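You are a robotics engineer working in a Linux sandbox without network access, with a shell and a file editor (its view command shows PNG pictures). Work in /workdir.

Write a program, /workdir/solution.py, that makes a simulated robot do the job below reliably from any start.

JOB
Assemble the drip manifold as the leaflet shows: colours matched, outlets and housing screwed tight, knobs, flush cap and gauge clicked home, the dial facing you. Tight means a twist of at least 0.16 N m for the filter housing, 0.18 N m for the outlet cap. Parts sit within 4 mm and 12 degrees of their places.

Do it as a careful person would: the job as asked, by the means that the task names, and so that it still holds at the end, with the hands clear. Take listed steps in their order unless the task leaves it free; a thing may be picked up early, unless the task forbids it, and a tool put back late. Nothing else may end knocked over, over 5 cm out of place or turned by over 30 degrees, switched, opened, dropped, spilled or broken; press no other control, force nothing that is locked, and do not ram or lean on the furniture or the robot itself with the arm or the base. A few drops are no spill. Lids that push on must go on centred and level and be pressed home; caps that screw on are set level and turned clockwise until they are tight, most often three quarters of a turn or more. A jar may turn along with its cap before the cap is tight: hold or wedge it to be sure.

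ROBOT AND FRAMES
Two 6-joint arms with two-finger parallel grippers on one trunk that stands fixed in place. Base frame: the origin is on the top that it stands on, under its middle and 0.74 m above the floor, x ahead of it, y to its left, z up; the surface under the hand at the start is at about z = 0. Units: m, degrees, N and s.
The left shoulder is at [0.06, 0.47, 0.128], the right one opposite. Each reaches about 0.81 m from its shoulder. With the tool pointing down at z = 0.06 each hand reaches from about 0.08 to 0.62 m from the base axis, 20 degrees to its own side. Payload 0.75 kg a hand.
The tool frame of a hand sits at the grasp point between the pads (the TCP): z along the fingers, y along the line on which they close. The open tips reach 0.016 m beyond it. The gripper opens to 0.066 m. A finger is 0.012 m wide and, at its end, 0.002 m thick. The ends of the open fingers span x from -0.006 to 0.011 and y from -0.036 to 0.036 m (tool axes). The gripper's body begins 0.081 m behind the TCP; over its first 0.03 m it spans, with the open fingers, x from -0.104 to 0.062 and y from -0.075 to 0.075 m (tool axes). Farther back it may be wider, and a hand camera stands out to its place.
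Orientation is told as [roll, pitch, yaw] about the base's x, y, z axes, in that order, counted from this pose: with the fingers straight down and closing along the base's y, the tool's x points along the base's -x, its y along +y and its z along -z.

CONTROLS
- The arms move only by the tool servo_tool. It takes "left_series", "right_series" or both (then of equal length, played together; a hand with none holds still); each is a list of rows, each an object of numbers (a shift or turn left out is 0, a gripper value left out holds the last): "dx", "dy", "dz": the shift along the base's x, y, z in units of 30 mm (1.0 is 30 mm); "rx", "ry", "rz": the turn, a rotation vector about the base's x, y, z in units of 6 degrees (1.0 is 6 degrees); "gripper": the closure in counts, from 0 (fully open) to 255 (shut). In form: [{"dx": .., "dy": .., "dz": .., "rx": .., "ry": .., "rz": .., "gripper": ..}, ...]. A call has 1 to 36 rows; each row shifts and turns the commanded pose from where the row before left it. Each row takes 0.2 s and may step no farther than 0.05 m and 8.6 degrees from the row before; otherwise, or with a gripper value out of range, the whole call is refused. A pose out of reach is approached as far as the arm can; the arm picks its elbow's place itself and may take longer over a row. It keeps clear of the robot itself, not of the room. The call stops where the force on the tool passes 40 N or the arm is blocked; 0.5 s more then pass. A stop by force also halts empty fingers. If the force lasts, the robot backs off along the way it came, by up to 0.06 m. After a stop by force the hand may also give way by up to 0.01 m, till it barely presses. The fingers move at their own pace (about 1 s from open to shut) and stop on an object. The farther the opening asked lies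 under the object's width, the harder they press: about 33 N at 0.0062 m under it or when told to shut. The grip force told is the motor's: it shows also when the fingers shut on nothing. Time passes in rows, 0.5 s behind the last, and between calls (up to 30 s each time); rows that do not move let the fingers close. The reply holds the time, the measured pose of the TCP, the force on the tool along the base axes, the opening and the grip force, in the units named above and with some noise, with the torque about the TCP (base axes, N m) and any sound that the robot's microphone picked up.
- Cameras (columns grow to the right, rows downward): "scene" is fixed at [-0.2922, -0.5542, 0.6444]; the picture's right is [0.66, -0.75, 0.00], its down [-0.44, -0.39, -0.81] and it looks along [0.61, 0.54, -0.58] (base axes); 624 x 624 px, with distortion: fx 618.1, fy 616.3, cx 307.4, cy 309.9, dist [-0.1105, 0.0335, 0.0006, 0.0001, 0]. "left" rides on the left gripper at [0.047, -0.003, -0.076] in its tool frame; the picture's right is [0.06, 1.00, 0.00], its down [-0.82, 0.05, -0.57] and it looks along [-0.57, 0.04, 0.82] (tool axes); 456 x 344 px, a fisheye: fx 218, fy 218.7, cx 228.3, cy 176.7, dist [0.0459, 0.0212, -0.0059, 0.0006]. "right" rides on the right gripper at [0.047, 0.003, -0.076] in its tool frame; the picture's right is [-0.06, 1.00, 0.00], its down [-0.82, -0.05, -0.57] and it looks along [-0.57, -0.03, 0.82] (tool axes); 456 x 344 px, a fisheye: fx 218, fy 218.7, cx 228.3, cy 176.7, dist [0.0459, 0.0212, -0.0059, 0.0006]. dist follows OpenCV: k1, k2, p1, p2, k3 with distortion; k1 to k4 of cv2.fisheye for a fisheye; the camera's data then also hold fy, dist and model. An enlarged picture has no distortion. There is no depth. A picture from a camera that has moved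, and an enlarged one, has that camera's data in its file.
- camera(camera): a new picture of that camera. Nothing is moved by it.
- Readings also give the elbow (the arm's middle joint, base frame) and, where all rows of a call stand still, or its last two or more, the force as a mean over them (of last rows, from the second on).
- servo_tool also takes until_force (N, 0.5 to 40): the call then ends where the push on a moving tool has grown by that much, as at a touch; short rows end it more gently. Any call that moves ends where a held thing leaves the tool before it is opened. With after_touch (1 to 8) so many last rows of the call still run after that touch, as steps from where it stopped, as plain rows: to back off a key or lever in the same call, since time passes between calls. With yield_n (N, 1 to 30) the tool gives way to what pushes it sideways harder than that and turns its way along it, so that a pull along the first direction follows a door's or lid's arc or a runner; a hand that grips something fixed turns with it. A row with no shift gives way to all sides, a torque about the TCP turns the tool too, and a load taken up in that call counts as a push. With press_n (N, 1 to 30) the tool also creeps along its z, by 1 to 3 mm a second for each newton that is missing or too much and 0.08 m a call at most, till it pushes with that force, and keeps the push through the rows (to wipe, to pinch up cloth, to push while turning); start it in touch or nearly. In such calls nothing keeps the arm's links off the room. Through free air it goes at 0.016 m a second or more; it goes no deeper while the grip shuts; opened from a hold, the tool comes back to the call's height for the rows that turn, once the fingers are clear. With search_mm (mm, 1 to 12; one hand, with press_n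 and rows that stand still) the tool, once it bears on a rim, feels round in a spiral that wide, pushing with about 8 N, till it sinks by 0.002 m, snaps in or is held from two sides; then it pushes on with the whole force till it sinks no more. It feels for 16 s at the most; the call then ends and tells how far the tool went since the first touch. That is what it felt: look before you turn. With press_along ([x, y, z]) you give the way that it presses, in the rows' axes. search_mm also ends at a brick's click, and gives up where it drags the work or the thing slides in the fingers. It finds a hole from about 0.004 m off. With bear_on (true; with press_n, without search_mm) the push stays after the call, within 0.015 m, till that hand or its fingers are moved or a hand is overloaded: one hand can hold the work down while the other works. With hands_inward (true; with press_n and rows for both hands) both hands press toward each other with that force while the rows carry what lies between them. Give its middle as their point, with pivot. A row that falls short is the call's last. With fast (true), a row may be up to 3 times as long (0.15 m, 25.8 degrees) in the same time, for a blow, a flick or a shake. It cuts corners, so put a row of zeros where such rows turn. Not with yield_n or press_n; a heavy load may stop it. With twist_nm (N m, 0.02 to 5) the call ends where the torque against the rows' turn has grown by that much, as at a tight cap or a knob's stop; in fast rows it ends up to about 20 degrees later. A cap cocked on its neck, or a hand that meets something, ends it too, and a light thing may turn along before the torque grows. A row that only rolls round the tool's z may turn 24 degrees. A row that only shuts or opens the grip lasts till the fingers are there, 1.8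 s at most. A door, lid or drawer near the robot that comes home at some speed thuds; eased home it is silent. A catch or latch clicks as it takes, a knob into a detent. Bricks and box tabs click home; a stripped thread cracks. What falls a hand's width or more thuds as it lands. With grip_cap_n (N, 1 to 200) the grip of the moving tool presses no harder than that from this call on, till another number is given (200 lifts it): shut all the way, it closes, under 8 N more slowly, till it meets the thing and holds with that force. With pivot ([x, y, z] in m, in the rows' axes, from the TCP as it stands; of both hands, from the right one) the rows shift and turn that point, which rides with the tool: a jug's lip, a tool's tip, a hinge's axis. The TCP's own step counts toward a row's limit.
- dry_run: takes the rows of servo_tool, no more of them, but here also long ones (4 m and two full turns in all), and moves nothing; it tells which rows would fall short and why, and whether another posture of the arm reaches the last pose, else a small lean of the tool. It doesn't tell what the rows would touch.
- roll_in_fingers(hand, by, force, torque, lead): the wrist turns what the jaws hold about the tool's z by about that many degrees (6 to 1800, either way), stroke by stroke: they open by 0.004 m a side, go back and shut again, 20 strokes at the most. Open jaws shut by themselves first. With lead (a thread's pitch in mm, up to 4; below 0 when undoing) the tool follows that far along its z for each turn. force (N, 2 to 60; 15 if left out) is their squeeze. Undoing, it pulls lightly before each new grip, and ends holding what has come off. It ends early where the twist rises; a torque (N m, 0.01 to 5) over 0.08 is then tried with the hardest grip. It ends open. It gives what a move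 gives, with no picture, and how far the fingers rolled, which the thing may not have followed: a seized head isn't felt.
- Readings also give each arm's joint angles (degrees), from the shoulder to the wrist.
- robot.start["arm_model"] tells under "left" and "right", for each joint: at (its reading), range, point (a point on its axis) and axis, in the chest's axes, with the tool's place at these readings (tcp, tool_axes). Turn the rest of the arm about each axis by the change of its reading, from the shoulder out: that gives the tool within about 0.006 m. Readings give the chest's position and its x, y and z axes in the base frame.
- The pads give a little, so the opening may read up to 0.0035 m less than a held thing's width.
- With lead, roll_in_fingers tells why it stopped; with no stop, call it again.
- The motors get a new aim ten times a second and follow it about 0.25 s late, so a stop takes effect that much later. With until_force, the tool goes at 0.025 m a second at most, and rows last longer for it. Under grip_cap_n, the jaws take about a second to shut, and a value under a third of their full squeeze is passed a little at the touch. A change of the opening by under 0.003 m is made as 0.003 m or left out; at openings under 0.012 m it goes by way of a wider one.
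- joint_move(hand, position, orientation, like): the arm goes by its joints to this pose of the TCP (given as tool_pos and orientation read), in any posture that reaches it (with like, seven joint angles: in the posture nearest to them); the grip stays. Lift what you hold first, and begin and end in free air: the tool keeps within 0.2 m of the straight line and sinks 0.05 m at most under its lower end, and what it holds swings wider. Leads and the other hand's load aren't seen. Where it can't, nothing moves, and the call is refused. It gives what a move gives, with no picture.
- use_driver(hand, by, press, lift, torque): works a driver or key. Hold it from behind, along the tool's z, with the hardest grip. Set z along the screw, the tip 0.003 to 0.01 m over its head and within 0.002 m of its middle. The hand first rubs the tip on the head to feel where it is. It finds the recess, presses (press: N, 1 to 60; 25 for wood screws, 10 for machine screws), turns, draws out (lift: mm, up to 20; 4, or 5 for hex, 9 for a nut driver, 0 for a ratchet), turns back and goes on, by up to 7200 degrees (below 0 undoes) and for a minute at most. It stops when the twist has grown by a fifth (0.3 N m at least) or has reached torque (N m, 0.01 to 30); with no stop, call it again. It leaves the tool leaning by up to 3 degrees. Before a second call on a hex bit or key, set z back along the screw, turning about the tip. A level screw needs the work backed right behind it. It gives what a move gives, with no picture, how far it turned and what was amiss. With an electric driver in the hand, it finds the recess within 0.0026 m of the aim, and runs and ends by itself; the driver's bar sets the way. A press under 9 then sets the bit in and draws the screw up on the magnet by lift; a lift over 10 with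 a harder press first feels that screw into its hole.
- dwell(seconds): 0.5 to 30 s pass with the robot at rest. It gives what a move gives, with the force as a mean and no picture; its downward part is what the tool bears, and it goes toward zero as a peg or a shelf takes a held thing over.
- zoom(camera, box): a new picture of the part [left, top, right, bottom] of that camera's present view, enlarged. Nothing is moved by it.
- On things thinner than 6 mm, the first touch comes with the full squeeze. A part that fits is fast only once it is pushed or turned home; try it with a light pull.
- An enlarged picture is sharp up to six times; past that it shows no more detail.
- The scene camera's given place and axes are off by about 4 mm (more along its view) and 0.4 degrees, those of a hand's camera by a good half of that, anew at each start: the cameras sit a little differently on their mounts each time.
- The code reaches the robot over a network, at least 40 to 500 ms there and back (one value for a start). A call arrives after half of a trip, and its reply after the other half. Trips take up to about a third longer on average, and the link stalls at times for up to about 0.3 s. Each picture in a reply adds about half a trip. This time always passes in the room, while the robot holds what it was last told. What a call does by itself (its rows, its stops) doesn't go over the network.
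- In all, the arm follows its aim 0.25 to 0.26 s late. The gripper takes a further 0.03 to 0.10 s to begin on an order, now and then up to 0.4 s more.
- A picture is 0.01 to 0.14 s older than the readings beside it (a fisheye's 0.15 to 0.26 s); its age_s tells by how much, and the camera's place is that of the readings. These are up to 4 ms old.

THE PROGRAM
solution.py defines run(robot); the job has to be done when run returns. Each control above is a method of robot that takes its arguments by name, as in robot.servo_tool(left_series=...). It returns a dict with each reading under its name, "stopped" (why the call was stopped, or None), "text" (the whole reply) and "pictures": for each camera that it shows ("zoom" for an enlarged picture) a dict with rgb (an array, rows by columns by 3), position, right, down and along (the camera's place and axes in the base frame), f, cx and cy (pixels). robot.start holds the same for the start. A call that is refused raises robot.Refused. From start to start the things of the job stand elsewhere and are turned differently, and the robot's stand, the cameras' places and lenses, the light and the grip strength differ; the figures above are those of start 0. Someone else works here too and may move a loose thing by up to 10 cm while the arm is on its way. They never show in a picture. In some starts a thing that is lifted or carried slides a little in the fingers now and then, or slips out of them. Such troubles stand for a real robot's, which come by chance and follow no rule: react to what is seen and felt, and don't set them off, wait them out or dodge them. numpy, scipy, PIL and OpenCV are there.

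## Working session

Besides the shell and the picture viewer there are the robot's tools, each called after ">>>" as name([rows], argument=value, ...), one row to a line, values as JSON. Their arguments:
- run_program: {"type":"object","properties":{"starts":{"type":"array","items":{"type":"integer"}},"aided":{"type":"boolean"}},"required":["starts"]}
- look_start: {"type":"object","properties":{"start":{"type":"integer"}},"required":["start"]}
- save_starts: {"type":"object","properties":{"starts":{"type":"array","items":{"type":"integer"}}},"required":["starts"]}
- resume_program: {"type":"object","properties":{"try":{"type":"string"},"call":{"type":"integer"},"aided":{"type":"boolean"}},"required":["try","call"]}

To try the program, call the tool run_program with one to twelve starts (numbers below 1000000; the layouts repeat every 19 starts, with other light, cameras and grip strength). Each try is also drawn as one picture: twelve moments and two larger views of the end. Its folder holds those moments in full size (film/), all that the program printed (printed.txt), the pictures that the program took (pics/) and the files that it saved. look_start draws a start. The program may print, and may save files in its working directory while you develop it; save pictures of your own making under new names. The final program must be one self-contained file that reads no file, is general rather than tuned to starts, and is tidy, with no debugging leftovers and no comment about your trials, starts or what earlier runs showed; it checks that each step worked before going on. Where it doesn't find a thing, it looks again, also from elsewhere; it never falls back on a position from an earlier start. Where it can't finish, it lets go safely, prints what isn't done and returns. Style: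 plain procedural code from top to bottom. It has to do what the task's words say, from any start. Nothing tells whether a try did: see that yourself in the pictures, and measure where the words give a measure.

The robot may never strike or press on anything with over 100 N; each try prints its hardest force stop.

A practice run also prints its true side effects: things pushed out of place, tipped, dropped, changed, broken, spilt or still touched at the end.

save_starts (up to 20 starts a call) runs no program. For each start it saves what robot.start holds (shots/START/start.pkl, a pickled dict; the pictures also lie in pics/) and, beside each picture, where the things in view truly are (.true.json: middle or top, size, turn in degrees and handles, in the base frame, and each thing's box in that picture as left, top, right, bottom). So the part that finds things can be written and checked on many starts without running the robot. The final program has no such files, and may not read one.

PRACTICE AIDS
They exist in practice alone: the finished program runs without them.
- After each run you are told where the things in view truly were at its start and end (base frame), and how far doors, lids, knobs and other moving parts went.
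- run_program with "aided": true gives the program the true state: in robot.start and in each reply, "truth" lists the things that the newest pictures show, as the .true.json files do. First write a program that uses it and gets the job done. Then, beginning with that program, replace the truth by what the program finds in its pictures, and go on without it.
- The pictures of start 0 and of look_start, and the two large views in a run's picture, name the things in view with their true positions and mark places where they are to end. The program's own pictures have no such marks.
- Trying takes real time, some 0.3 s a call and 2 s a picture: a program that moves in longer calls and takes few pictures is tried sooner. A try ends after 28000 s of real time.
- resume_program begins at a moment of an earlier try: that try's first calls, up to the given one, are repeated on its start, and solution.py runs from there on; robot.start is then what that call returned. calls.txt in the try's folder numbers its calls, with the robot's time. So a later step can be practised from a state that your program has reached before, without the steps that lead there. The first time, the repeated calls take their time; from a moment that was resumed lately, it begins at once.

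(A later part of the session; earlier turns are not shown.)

```bash
cd /workdir && ls && cat build.py && wc -l src/* dev/*.py && cat src/s1_math.py src/s2_vision.py
```

```text
build.py
dev
exp
pics
runs
shots
solution.py
src
start0
tmp
import sys,glob,re
mode=sys.argv[1]; out=sys.argv[2] if len(sys.argv)>2 and sys.argv[2]!='-' else 'solution.py'
src=''.join(open(f).read().rstrip('\n')+'\n\n' for f in sorted(glob.glob('/workdir/src/s*.py')))
lines=[]
for l in src.split('\n'):
    if l.endswith('#D'):
        if mode=='final': continue
    lines.append(l)
src='\n'.join(lines).rstrip('\n')+'\n'
src=re.sub(r'\n{2,}(# -{20,})',r'\n\n\n\1',src)
if mode!='final':
    src=src.replace("import cv2\n","import sys; sys.path.insert(0,'/workdir/dev')\nfrom hooks import DEV, Rec\nimport cv2\n",1)
    for f in sys.argv[3:]: src+='\n'+open(f).read()
open('/workdir/'+out,'w').write(src)
   85 src/s1_math.py
  222 src/s2_vision.py
   57 src/s3_shapes.py
  146 src/s4_arm.py
  101 src/s5_sight.py
  172 src/s6_find.py
   32 dev/ba.py
   26 dev/ba1.py
   19 dev/ba2.py
   39 dev/ba3.py
   31 dev/ba4.py
   15 dev/ba5.py
   69 dev/base.py
   26 dev/coarse.py
   25 dev/fric.py
   45 dev/hooks.py
   28 dev/kin.py
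   21 dev/lag.py
   27 dev/mani.py
   23 dev/off.py
   20 dev/rec.py
   15 dev/t1.py
   27 dev/t2.py
    7 dev/t3.py
   12 dev/t4.py
   13 dev/t5.py
  135 dev/vis.py
 1438 total
"""Assembles the drip manifold as its leaflet shows.

Every thing is described by a few rods and boxes. Their edges are matched with the hand cameras' pictures. That tells
where the parts lie, how they sit in the fingers and, from the manifold, where the hands truly are.
Poses are 4x4 matrices in metres, in the base frame. Shapes are given in millimetres.
"""
from collections import namedtuple
from types import SimpleNamespace

import cv2
import numpy as np
from numpy.linalg import inv, norm
from scipy.spatial.transform import Rotation

MM = 0.001
DEG = np.pi / 180
HANDS = ('left', 'right')


class Trouble(Exception):
    """A step did not work."""


# ---------------------------------------------------------------- poses

def unit(v):
    v = np.asarray(v, float)
    return v / (norm(v, axis=-1, keepdims=True) + 1e-15)


def shifted(x=0.0, y=0.0, z=0.0):
    pose = np.eye(4)
    pose[:3, 3] = x, y, z
    return pose


def turned(x=0.0, y=0.0, z=0.0):
    """The turn by a rotation vector."""
    pose = np.eye(4)
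    pose[:3, :3] = cv2.Rodrigues(np.array([x, y, z], float))[0]
    return pose


def from_twist(twist):
    return shifted(*twist[:3]) @ turned(*twist[3:])


def to_twist(pose):
    return np.r_[pose[:3, 3], Rotation.from_matrix(pose[:3, :3]).as_rotvec()]


def difference(goal, pose):
    """Shift and turn, along the base's axes, that take pose to goal."""
    return np.r_[goal[:3, 3] - pose[:3, 3], Rotation.from_matrix(goal[:3, :3] @ pose[:3, :3].T).as_rotvec()]


def carry(pose, points):
    return np.asarray(points, float) @ pose[:3, :3].T + pose[:3, 3]


def moved_to(pose, point):
    return shifted(*(point - pose[:3, 3])) @ pose


def wrap(angle):
    return (angle + np.pi) % (2 * np.pi) - np.pi


def heading(vector):
    return np.arctan2(vector[1], vector[0])


def angle_between(a, b):
    return np.arccos(np.clip(unit(a) @ unit(b), -1, 1))


def aligning(a, b):
    """The least turn that lays direction a on direction b."""
    return turned(*unit(np.cross(a, b)) * angle_between(a, b))


def pointing(point, yaw, lean=0.0):
    """A tool pose with the fingers down, then leaned so that they point ahead, along the yaw."""
    return shifted(*point) @ turned(z=yaw) @ turned(y=np.pi - lean)


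# ---------------------------------------------------------------- cameras

def project(pic, points):
    """Pixels of points that are given in the camera's frame."""
    points = np.asarray(points, float)
    if pic.get('model') == 'fisheye':
        off_axis = norm(points[..., :2], axis=-1) + 1e-12
        angle = np.arctan2(off_axis, points[..., 2])
        scale = angle * np.polyval([*pic['dist'][::-1], 1], angle ** 2) / off_axis
    else:
        scale = 1 / np.maximum(points[..., 2], 1e-4)
    return points[..., :2] * scale[..., None] * (pic['f'], pic.get('fy', pic['f'])) + (pic['cx'], pic['cy'])


def rays(pic, pixels):
    """Unit rays through pixels, in the camera's frame."""
    flat = (np.asarray(pixels, float) - (pic['cx'], pic['cy'])) / (pic['f'], pic.get('fy', pic['f']))
    if pic.get('model') != 'fisheye':
        return unit(np.concatenate([flat, np.ones_like(flat[..., :1])], -1))
    angle = bent = norm(flat, axis=-1, keepdims=True) + 1e-12
    for _ in range(8):
        angle = bent / np.polyval([*pic['dist'][::-1], 1], angle ** 2)
    return np.concatenate([flat / bent * np.sin(angle), np.cos(angle)], -1)


def pixels_of(pic, points):
    return project(pic, carry(inv(pic['pose']), points))


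def at_height(pic, pixels, z):
    """Where the rays through pixels meet a level plane."""
    eye, along = pic['pose'][:3, 3], rays(pic, pixels) @ pic['pose'][:3, :3].T
    return eye + along * ((z - eye[2]) / np.minimum(along[..., 2:], -1e-3))


def in_view(pic, pixels, margin=4):
    """Which pixels lie in the picture and beside the fingers."""
    height, width = pic['hidden'].shape
    inside = (pixels >= margin).all(-1) & (pixels < (width - margin, height - margin)).all(-1)
    u, v = np.clip(pixels.round().astype(int), 0, (width - 1, height - 1)).T
    return inside & ~pic['hidden'][v, u].T


def colours_at(pic, pixels):
    pixels = pixels.astype(np.float32)
    return cv2.remap(pic['soft'], pixels[..., 0], pixels[..., 1], cv2.INTER_LINEAR, borderMode=cv2.BORDER_REPLICATE)


# ---------------------------------------------------------------- shapes and their edges

# A solid is the unit cylinder or the unit cube, mapped by its frame. Edges to be matched: t(op), b(ottom), s(ides).
Solid = namedtuple('Solid', 'round frame colour edges')


def rod(colour, radius, z0, z1, edges='', x=0, y=0):
    frame = shifted(x * MM, y * MM, (z0 + z1) / 2 * MM) @ np.diag([radius * MM, radius * MM, (z1 - z0) / 2 * MM, 1])
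    return Solid(True, frame, np.array(colour, float), edges)


def box(colour, x0, x1, y0, y1, z0, z1, edges=''):
    low, high = np.array([x0, y0, z0]) * MM, np.array([x1, y1, z1]) * MM
    return Solid(False, shifted(*(low + high) / 2) @ np.diag([*(high - low) / 2, 1]), np.array(colour, float), edges)


def placed(shape, pose):
    return [solid._replace(frame=pose @ solid.frame) for solid in shape]


def cast(solids, along, up):
    """Depth, shaded colour and number of the solid that each ray from the origin meets."""
    depth, colour, which = np.full(len(along), 9.0), np.zeros((len(along), 3)), np.full(len(along), -1)
    for number, solid in enumerate(solids):
        middle = solid.frame[:3, 3]
        beyond = middle @ middle - (solid.frame[:3, :3] ** 2).sum()
        near = np.flatnonzero(along @ middle > np.sqrt(beyond)) if beyond > 0 else np.arange(len(along))
        if not len(near):
            continue
        back = inv(solid.frame)
        eye, ray = back[:3, 3], along[near] @ back[:3, :3].T + 1e-12
        enter, leave = (-np.sign(ray) - eye) / ray, (np.sign(ray) - eye) / ray
        if solid.round:
            a, b = (ray[:, :2] ** 2).sum(1), ray[:, :2] @ eye[:2]
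            square = b * b - a * (eye[:2] @ eye[:2] - 1)
            root = np.sqrt(np.maximum(square, 0))
            enter[:, 0] = enter[:, 1] = np.where(square > 0, (-b - root) / a, 9)
            leave[:, 0] = leave[:, 1] = (root - b) / a
        face, far = enter.argmax(1), enter.max(1)
        hit = (far < leave.min(1)) & (far > 0) & (far < depth[near])
        near, far, ray, face = near[hit], far[hit], ray[hit], face[hit]
        normal = -np.sign(ray) * np.eye(3)[face]
        if solid.round:
            normal[face < 2, :2] = (eye + ray * far[:, None])[face < 2, :2]
        depth[near], which[near] = far, number
        colour[near] = solid.colour * (0.72 + 0.28 * unit(normal @ back[:3, :3]) @ up)[:, None]
    return depth, colour, which


def outline(solid, per_radian):
    """Points along a solid's edges as seen from the origin, and the edges' directions, on the unit solid."""
    counts = norm(solid.frame[:3, :3], axis=0) * per_radian / max(norm(solid.frame[:3, 3]), 0.05)
    points, tangents, lines = [np.zeros((0, 3))], [np.zeros((0, 3))], []
    for z, name in ((1, 't'), (-1, 'b')):
        if name in solid.edges and solid.round:
            around = np.linspace(0, 2 * np.pi, int(np.clip(6.3 * counts[0], 10, 160)), endpoint=False)
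            points.append(np.c_[np.cos(around), np.sin(around), np.full(len(around), z)])
            tangents.append(np.c_[-np.sin(around), np.cos(around), 0 * around])
        elif name in solid.edges:
            lines += [((0, -1, z), 0), ((0, 1, z), 0), ((-1, 0, z), 1), ((1, 0, z), 1)]
    if 's' in solid.edges and solid.round:
        eye = inv(solid.frame)[:2, 3]
        if norm(eye) > 1.2:
            sides = heading(eye) + np.arccos(1 / norm(eye)) * np.array([-1, 1])
            lines += [((np.cos(side), np.sin(side), 0), 2) for side in sides]
    elif 's' in solid.edges:
        lines += [((x, y, 0), 2) for x in (-1, 1) for y in (-1, 1)]
    for middle, axis in lines:
        count = int(np.clip(2 * counts[axis], 2, 120))
        tangents.append(np.tile(np.eye(3)[axis], (count, 1)))
        points.append(middle + tangents[-1] * ((np.arange(count)[:, None] + 0.5) / count * 2 - 1))
    return np.vstack(points), np.vstack(tangents)


def normals_of(pic, points, tangents):
    along = unit(project(pic, points + 1e-4 * unit(tangents)) - project(pic, points))
    return np.c_[-along[:, 1], along[:, 0]]


def visible_edges(pic, shape, pose, backdrop, spacing=4):
    """The edges that the picture should show: points in the shape's frame, normals in the picture, colour steps."""
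    to_camera = inv(pic['pose'])
    solids = placed(shape, to_camera @ pose)
    outlines = [outline(solid, pic['f'] / spacing) for solid in solids]
    owner = np.concatenate([np.full(len(points), number) for number, (points, _) in enumerate(outlines)])
    points = np.vstack([carry(solid.frame, points) for solid, (points, _) in zip(solids, outlines)])
    tangents = np.vstack([tangents @ solid.frame[:3, :3].T for solid, (_, tangents) in zip(solids, outlines)])
    keep = (points[:, 2] > 0.02) & in_view(pic, project(pic, points))
    points, tangents, owner = points[keep], tangents[keep], owner[keep]
    pixels, normals = project(pic, points), normals_of(pic, points, tangents)
    beside = rays(pic, np.vstack([pixels + normals * off for off in (0.7, -0.7, 2.2, -2.2)]))
    depth, colour, which = cast(solids + placed(backdrop, to_camera), beside, to_camera[:3, 2])
    depth, colour, which = depth.reshape(4, -1), colour.reshape(4, -1, 3), which.reshape(4, -1)
    steps = (colour[0] - colour[1]) / (colour[:2].mean((0, 2))[:, None] + 25)
    keep = (which[:2] == owner).any(0) & (which[:2] == which[2:]).all(0) & (which >= 0).all(0)
    keep &= (depth[:2].min(0) > norm(points, axis=1) * (1 - 14 / pic['f']) - MM) & (norm(steps, axis=1) > 0.12)
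    return SimpleNamespace(points=carry(inv(to_camera @ pose), points[keep]), normals=normals[keep], steps=steps[keep])


def seek_edges(pic, pixels, edges, reach):
    """How far along its normal each edge is found, and how clearly."""
    offsets = np.arange(-reach - 2, reach + 3.0)
    grid = pixels[:, None] + edges.normals[:, None] * offsets[:, None]
    sideways = edges.normals[:, None, ::-1] * (1.2, -1.2)
    profile = (colours_at(pic, grid - sideways) + colours_at(pic, grid) + colours_at(pic, grid + sideways)) / 3
    slope = profile[:, 2:] - profile[:, :-2]
    rise = (slope * unit(edges.steps)[:, None]).sum(2)
    clarity = rise / (profile[:, 1:-1].mean(2) + 25) * np.clip(rise / (norm(slope, axis=2) + 1e-6), 0, 1) ** 2
    peak = (rise[:, 1:-1] >= rise[:, 2:]) & (rise[:, 1:-1] > rise[:, :-2])
    clarity = np.where(peak, np.minimum(clarity[:, 1:-1], 0.6 * norm(edges.steps, axis=1)[:, None]), 0)
    rows, best = np.arange(len(pixels)), (clarity * np.exp(-0.7 * (offsets[2:-2] / reach) ** 2)).argmax(1)
    before, top, after = rise[rows, best], rise[rows, best + 1], rise[rows, best + 2]
    between = np.clip(0.5 * (before - after) / np.minimum(before - 2 * top + after, -1e-6), -0.5, 0.5)
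    return offsets[2:-2][best] + between, np.clip((clarity[rows, best] - 0.02) / 0.1, 0, 1)


def fit_shape(pic, shape, pose, backdrop, doubt, reaches=(8, 6, 4, 3), guess=None):
    """Moves a pose, within its covariance (of a twist in its own frame), until the edges lie on the picture's."""
    twist = np.zeros(6) if guess is None else to_twist(inv(pose) @ guess)
    prior, to_camera = inv(doubt), inv(pic['pose'])
    for turn, reach in enumerate(reaches):
        if turn % 2 == 0:
            edges = visible_edges(pic, shape, pose @ from_twist(twist), backdrop)
        if len(edges.points) < 10:
            return SimpleNamespace(pose=pose, twist=np.zeros(6), doubt=doubt, match=0.0, count=0)
        pixels = pixels_of(pic, carry(pose @ from_twist(twist), edges.points))
        offsets, clarity = seek_edges(pic, pixels, edges, reach)
        found = pixels + edges.normals * offsets[:, None]
        for width in reach * np.array([1, 0.6, 0.4, 0.3]):
            frame = to_camera @ pose @ from_twist(twist)
            points = carry(frame, edges.points)
            pixels = project(pic, points)
            miss = ((found - pixels) * edges.normals).sum(1)
            slopes = np.stack([((project(pic, points + 1e-5 * axis) - pixels) * edges.normals).sum(1) / 1e-5
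                               for axis in frame[:3, :3].T], 1)
            slopes = np.c_[slopes, np.cross(edges.points, slopes)]
            weights = clarity / (1 + (miss / width) ** 2) ** 2 / 4
            knowledge = slopes.T @ (slopes * weights[:, None]) + prior
            step = np.linalg.solve(knowledge, slopes.T @ (weights * miss) - prior @ twist)
            twist = to_twist(from_twist(twist) @ from_twist(step))
    matched = (clarity > 0.05) & (abs(miss) < max(1.5, 0.4 * reach))
    DEV.overlay(pic, pixels, matched)  #D
    return SimpleNamespace(pose=pose @ from_twist(twist), twist=twist, doubt=inv(knowledge), match=matched.mean(),
                           count=int(matched.sum()))


def best_shift(pic, shape, pose, backdrop, reach, stride=2):
    """The shift in the picture, up to reach pixels, at which a shape's edges match best, and how well they do."""
    edges = visible_edges(pic, shape, pose, backdrop, 2 * stride)
    if len(edges.points) < 10:
        return np.zeros(2), 0.0
    if stride not in pic['slopes']:
        image = cv2.GaussianBlur(pic['soft'], (0, 0), 0.8 * stride)
        slopes = np.dstack([cv2.Sobel(image, -1, 1, 0), cv2.Sobel(image, -1, 0, 1)])
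        pic['slopes'][stride] = slopes / (image.mean(2, keepdims=True) + 25) * (stride / 4)
    count = int(reach / stride)
    span = count * stride
    slopes = np.pad(pic['slopes'][stride], ((span, span), (span, span), (0, 0)))
    pixels = pixels_of(pic, carry(pose, edges.points)).round().astype(int)
    some = np.linspace(0, len(pixels) - 1, min(len(pixels), 250)).astype(int)
    score = 0
    for (u, v), normal, step in zip(pixels[some], edges.normals[some], unit(edges.steps[some])):
        window = slopes[v:v + 2 * span + 1:stride, u:u + 2 * span + 1:stride]
        rise = window @ np.outer(normal, step).ravel().astype(np.float32)
        score = score + np.clip(rise, 0, 0.25) * (rise ** 2 / (np.einsum('ijk,ijk->ij', window, window) + 1e-9)) ** 2
    row, column = np.unravel_index(score.argmax(), score.shape)
    return (np.array([column, row]) - count) * stride, score.max() / len(some)


def spread(shifts, turns):
    """A covariance from standard deviations in millimetres and degrees."""
    return np.diag(np.r_[np.broadcast_to(shifts, 3) * MM, np.broadcast_to(turns, 3) * DEG] ** 2)
```

```bash
cd /workdir && cat src/s3_shapes.py src/s4_arm.py
```

```text
# ---------------------------------------------------------------- the things

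GREY, BLACK, HOLE, WHITE = (100, 103, 108), (30, 32, 34), (11, 11, 13), (163, 166, 166)
BRASS, WOOD, CLEAR, STEEL = (155, 125, 38), (165, 127, 84), (126, 147, 160), (126, 129, 128)
BOARD, TABLE = (138, 134, 112), (116, 140, 119)
COLOURS = {'green': (48, 100, 62), 'orange': (165, 92, 37), 'blue': (37, 73, 128), 'red': (130, 33, 39)}
GROUND = [box(TABLE, -2000, 2000, -2000, 2000, -10, 0)]

# The manifold's frame lies on the table under the first outlet: x away from the robot, y to its left.
LINES = (0, -64, -128, -192)
VALVE_X, LABEL_X, RAIL_X, PORT_Y, FILTER_Y, BOARD_TOP = -45.2, -70, 43, 60, 124, 18.2


def manifold_shape(labels):
    shape = [box(BOARD, -82, 58, -240, 184, 0, BOARD_TOP), box(BLACK, 33.2, 52.5, -220, 28, 18, 42.3, 'ts')]
    pipe = [rod(GREY, 16.5, -215, 170), rod(GREY, 19, -236, -215), rod(BRASS, 18, 170, 196, 'tbs')]
    shape += placed(pipe, shifted(z=37.5 * MM) @ turned(x=-np.pi / 2))
    for y, label in zip(LINES, labels):
        shape += [box(COLOURS[label], LABEL_X - 8.5, LABEL_X + 8.5, y - 24, y + 24, 18, BOARD_TOP + 0.05, 't'),
                  rod(GREY, 16, 37, 63, y=y), rod((120, 123, 130), 13.35, 63, 78, 't', y=y),
                  rod((45, 46, 50), 8.4, 78, 78.05, 't', y=y), box(GREY, VALVE_X, 0, y - 7, y + 7, 24, 40),
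                  rod(GREY, 11, 18, 47, 't', VALVE_X, y), rod(BRASS, 3.3, 47, 56, 'tbs', VALVE_X, y),
                  box(HOLE, RAIL_X - 2.6, RAIL_X + 2.6, y - 7.4, y + 7.4, 42.3, 42.35, 't')]
    shape += [rod(GREY, 11.7, 37, 70.7, y=PORT_Y), rod((45, 95, 170), 10, 70.7, 72.2, 't', y=PORT_Y),
              rod(BLACK, 6.4, 72.2, 72.25, 't', y=PORT_Y), rod(BLACK, 24, 18, 62.4, 'ts', y=FILTER_Y),
              rod(BLACK, 19, 62.4, 74.2, 'ts', y=FILTER_Y), rod(HOLE, 13.45, 74.2, 74.25, 't', y=FILTER_Y)]
    return shape + [box(BLACK, -24, 24, y - 5, y + 5, 18, 40.5) for y in (88, -32, -160)]


def part_shape(kind, colour=None):
    """A part as it stands in the manifold, with the origin at its lower end."""
    tint = COLOURS.get(colour)
    if kind == 'knob':
        return [rod(WHITE, 12.5, 0, 15, 'tbs')]
    if kind == 'insert':
        return [rod(tint, 7.7, 0, 16, 'bs'), rod(tint, 12.5, 16, 25, 'tbs')]
    if kind == 'cap':
        return [rod(BLACK, 18, 0, 23, 'tbs'), rod(BLACK, 3.5, 23, 42, 'ts')]
    if kind == 'screen':
        return [rod(WHITE, 12.6, 0, 7.5, 'tbs'), rod(GREY, 12.3, 7.5, 50.5, 's'), rod(WHITE, 12.6, 50.5, 58, 'tbs'),
                rod(BLACK, 8.5, 58, 58.05, 't')]
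    if kind == 'housing':
        return [rod(BLACK, 26.7, 0, 17, 'tbs'), rod(CLEAR, 22.5, 17, 59.5, 'ts'), rod(CLEAR, 4, 59.5, 68, 'ts')]
    if kind == 'flush cap':
        return [rod(BRASS, 11, 0, 15, 'tbs')]
    if kind == 'gauge':
        case = placed([rod(STEEL, 22, -10.2, 10.2, 'tbs')], shifted(z=45 * MM) @ turned(y=np.pi / 2))
        return [rod(BRASS, 5.8, 0, 15, 'bs'), rod(BRASS, 10, 15, 25, 'bs')] + case
    if kind == 'stand':
        return [box(WOOD, -28, 28, -28, 28, 0, 18, 't'), rod(BLACK, 6.6, 18, 18.05, 't')]
    if kind == 'rack':
        return [box(WOOD, -93, 93, -25, 25, 0, 28, 't')]
    if kind == 'leaflet':
        return placed([box(WHITE, 0, 4, -210, 210, 0, 297, 'tbs')], turned(y=25 * DEG))
    return [box(tint, -2, 2, -7, 7, 0, 69, 'bs'), box(tint, -2, 2, -22, 22, 69, 102, 'tbs')]


# ---------------------------------------------------------------- the arms

PLAY = np.array([0.2, 1.15, 0.55, 0.15, 0.35, 0.15]) * DEG      # how far friction lets each joint trail its command
LOWEST = np.array([-170, -80, 20, -150, 18, -168]) * DEG         # joint angles as joints_for counts them
HIGHEST = np.array([170, 76, 160, 150, 118, 168]) * DEG
STILL = [{}]


def tool_reading(reply, hand):
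    pose = shifted(*reply[hand + '_tool_pos'])
    pose[:3, :3] = Rotation.from_euler('xyz', reply[hand + '_orientation'], degrees=True).as_matrix() * (-1, 1, -1)
    return pose


def camera_reading(pic):
    pose = shifted(*pic['position'])
    pose[:3, :3] = Rotation.from_matrix(np.array([pic['right'], pic['down'], pic['along']]).T).as_matrix()
    return pose


def new_arm(start, hand):
    model, lens = start['arm_model'][hand], dict(start['pictures'][hand])
    shoulder, elbow, wrist = (np.array(model['point'][joint]) for joint in (1, 3, 5))
    lens['size'] = lens.pop('rgb').shape[1::-1]
    return SimpleNamespace(
        hand=hand, side=np.sign(shoulder[1]), shoulder=shoulder + start['chest position'], lens=lens,
        lengths=(norm(elbow - shoulder), norm(wrist - elbow), norm(model['tcp'] - wrist)),
        mount=inv(tool_reading(start, hand)) @ camera_reading(lens), errors=3 + 21 * HANDS.index(hand),
        trail=np.zeros(6), play=PLAY.copy(), held=None, gain=np.ones(3))


def pose_for(arm, joints):
    upper, fore, hand = arm.lengths
    elbow = shifted(*arm.shoulder) @ turned(z=joints[0]) @ turned(y=joints[1]) @ shifted(z=upper)
    wrist = elbow @ turned(y=joints[2]) @ shifted(z=fore)
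    return wrist @ turned(z=joints[3]) @ turned(y=joints[4]) @ turned(z=joints[5]) @ shifted(z=hand)


def joints_for(arm, pose):
    """Waist, shoulder, elbow, forearm roll, wrist pitch and wrist roll. Out of reach, the elbow is straight."""
    upper, fore, hand = arm.lengths
    wrist = pose[:3, 3] - hand * pose[:3, 2] - arm.shoulder
    elbow = np.arccos(np.clip((wrist @ wrist - upper ** 2 - fore ** 2) / (2 * upper * fore), -1, 1))
    shoulder = np.arctan2(norm(wrist[:2]), wrist[2]) - np.arctan2(fore * np.sin(elbow), upper + fore * np.cos(elbow))
    rest = (inv(turned(z=heading(wrist)) @ turned(y=shoulder + elbow)) @ pose)[:3, :3]
    return np.array([heading(wrist), shoulder, elbow, heading(rest[:, 2]), np.arccos(np.clip(rest[2, 2], -1, 1)),
                     np.arctan2(rest[2, 1], -rest[2, 0])])


def leeway(arm, pose):
    """How far the joints are from their limits. Below zero, the pose is out of reach."""
    joints = joints_for(arm, pose)
    return min((joints - LOWEST).min(), (HIGHEST - joints).min())


# The readings are off. A Kalman filter holds the manifold's x, y and yaw and, for each arm, the offsets of its joints
# (6), of its base (3), of its camera (6) and a rest that changes as the arm moves (6).
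ARM_DOUBT = np.r_[np.array([1, 0.6, 0.8, 2.5, 2, 3]) * DEG, 0.7 * MM, 0.7 * MM, 3 * MM,
                  np.full(3, 2.2 * MM), np.full(3, 0.25 * DEG), np.full(3, 0.6 * MM), np.full(3, 0.15 * DEG)]


def true_tool(arm, reading, errors):
    own = errors[arm.errors:]
    return shifted(*own[6:9]) @ pose_for(arm, joints_for(arm, reading) + own[:6]) @ from_twist(own[15:21])


def true_mount(arm, errors):
    return arm.mount @ from_twist(errors[arm.errors + 9:arm.errors + 15])


def true_board(errors):
    return shifted(*errors[:2]) @ turned(z=errors[2])


def tool_pose(job, arm):
    return true_tool(arm, tool_reading(job.reply, arm.hand), job.errors)


def reading_for(job, arm, pose):
    own = job.errors[arm.errors:]
    return pose_for(arm, joints_for(arm, shifted(*-own[6:9]) @ pose @ inv(from_twist(own[15:21]))) - own[:6])


def note_reply(job, reply):
    """Keeps the newest readings. The passing part of an arm's error fades with the way that it has gone."""
    for arm in job.arms:
        way = difference(tool_reading(reply, arm.hand), tool_reading(job.reply, arm.hand))
        fade = np.ones(len(job.errors))
        passing = slice(arm.errors + 15, arm.errors + 21)
        fade[passing] = np.exp(-norm(way[:3]) / 0.15 - norm(way[3:]) / 1.0)
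        job.errors *= fade
        job.doubt *= np.outer(fade, fade)
        job.doubt[passing, passing] += np.diag((1 - fade[passing] ** 2) * ARM_DOUBT[15:] ** 2)
    job.reply = reply


def row_of(step):
    return dict(zip(('dx', 'dy', 'dz', 'rx', 'ry', 'rz'), map(float, np.r_[step[:3] / 0.03, step[3:] / (6 * DEG)])))


def rows_through(poses, stride=0.045):
    """Rows that lead from the first pose through the others."""
    rows = []
    for here, there in zip(poses, poses[1:]):
        step = difference(there, here)
        count = int(np.ceil(max(norm(step[:3]) / stride, norm(step[3:]) / (8.4 * DEG), 1e-6)))
        rows += [row_of(step / count)] * count
    return rows


def servo(job, arm, rows, **options):
    """Plays rows. Returns why the call stopped, if it did."""
    for first in range(0, len(rows), 36):
        note_reply(job, job.robot.servo_tool(**{arm.hand + '_series': rows[first:first + 36]}, **options))
        if job.reply['stopped']:
            break
    return job.reply['stopped']


def step_to(job, arm, goal, stride=0.045, share=1.0, **options):
    """A short move that takes up the joints' play, so that it ends where it should."""
    before = joints_for(arm, tool_reading(job.reply, arm.hand))
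    change = joints_for(arm, reading_for(job, arm, goal)) - before
    moving = abs(change) > np.array([0.015, 0.02, 0.03, 0.06, 0.06, 0.1]) * DEG
    slack = np.where(moving, share * np.sign(change) * arm.play - arm.trail, 0)
    command = before + arm.trail
    rows = rows_through([pose_for(arm, command), pose_for(arm, command + slack)])
    rows += rows_through([pose_for(arm, command + slack), pose_for(arm, command + slack + change * moving)], stride)
    stopped = servo(job, arm, rows + STILL, **options)
    moved = joints_for(arm, tool_reading(job.reply, arm.hand)) - before
    DEV.log('step want', change / DEG, 'slack', slack / DEG, 'got', moved / DEG, 'trail', (arm.trail + slack + change * moving - moved) / DEG)  #D
    arm.trail = np.clip(arm.trail + slack + change * moving - moved, -arm.play, arm.play)
    return stopped


def follow(job, arm, poses, stride=0.045):
    """A long move through poses."""
    path = [tool_reading(job.reply, arm.hand)] + [reading_for(job, arm, pose) for pose in poses]
    joints = np.array([joints_for(arm, pose) for pose in path])
    commands = [pose_for(arm, joints[0] + arm.trail)]
    for here, there in zip(joints, joints[1:]):
        arm.trail = np.clip(arm.trail + 4 * (there - here), -arm.play, arm.play)
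        commands.append(pose_for(arm, there + arm.trail))
    return servo(job, arm, rows_through(commands, stride) + STILL)
```

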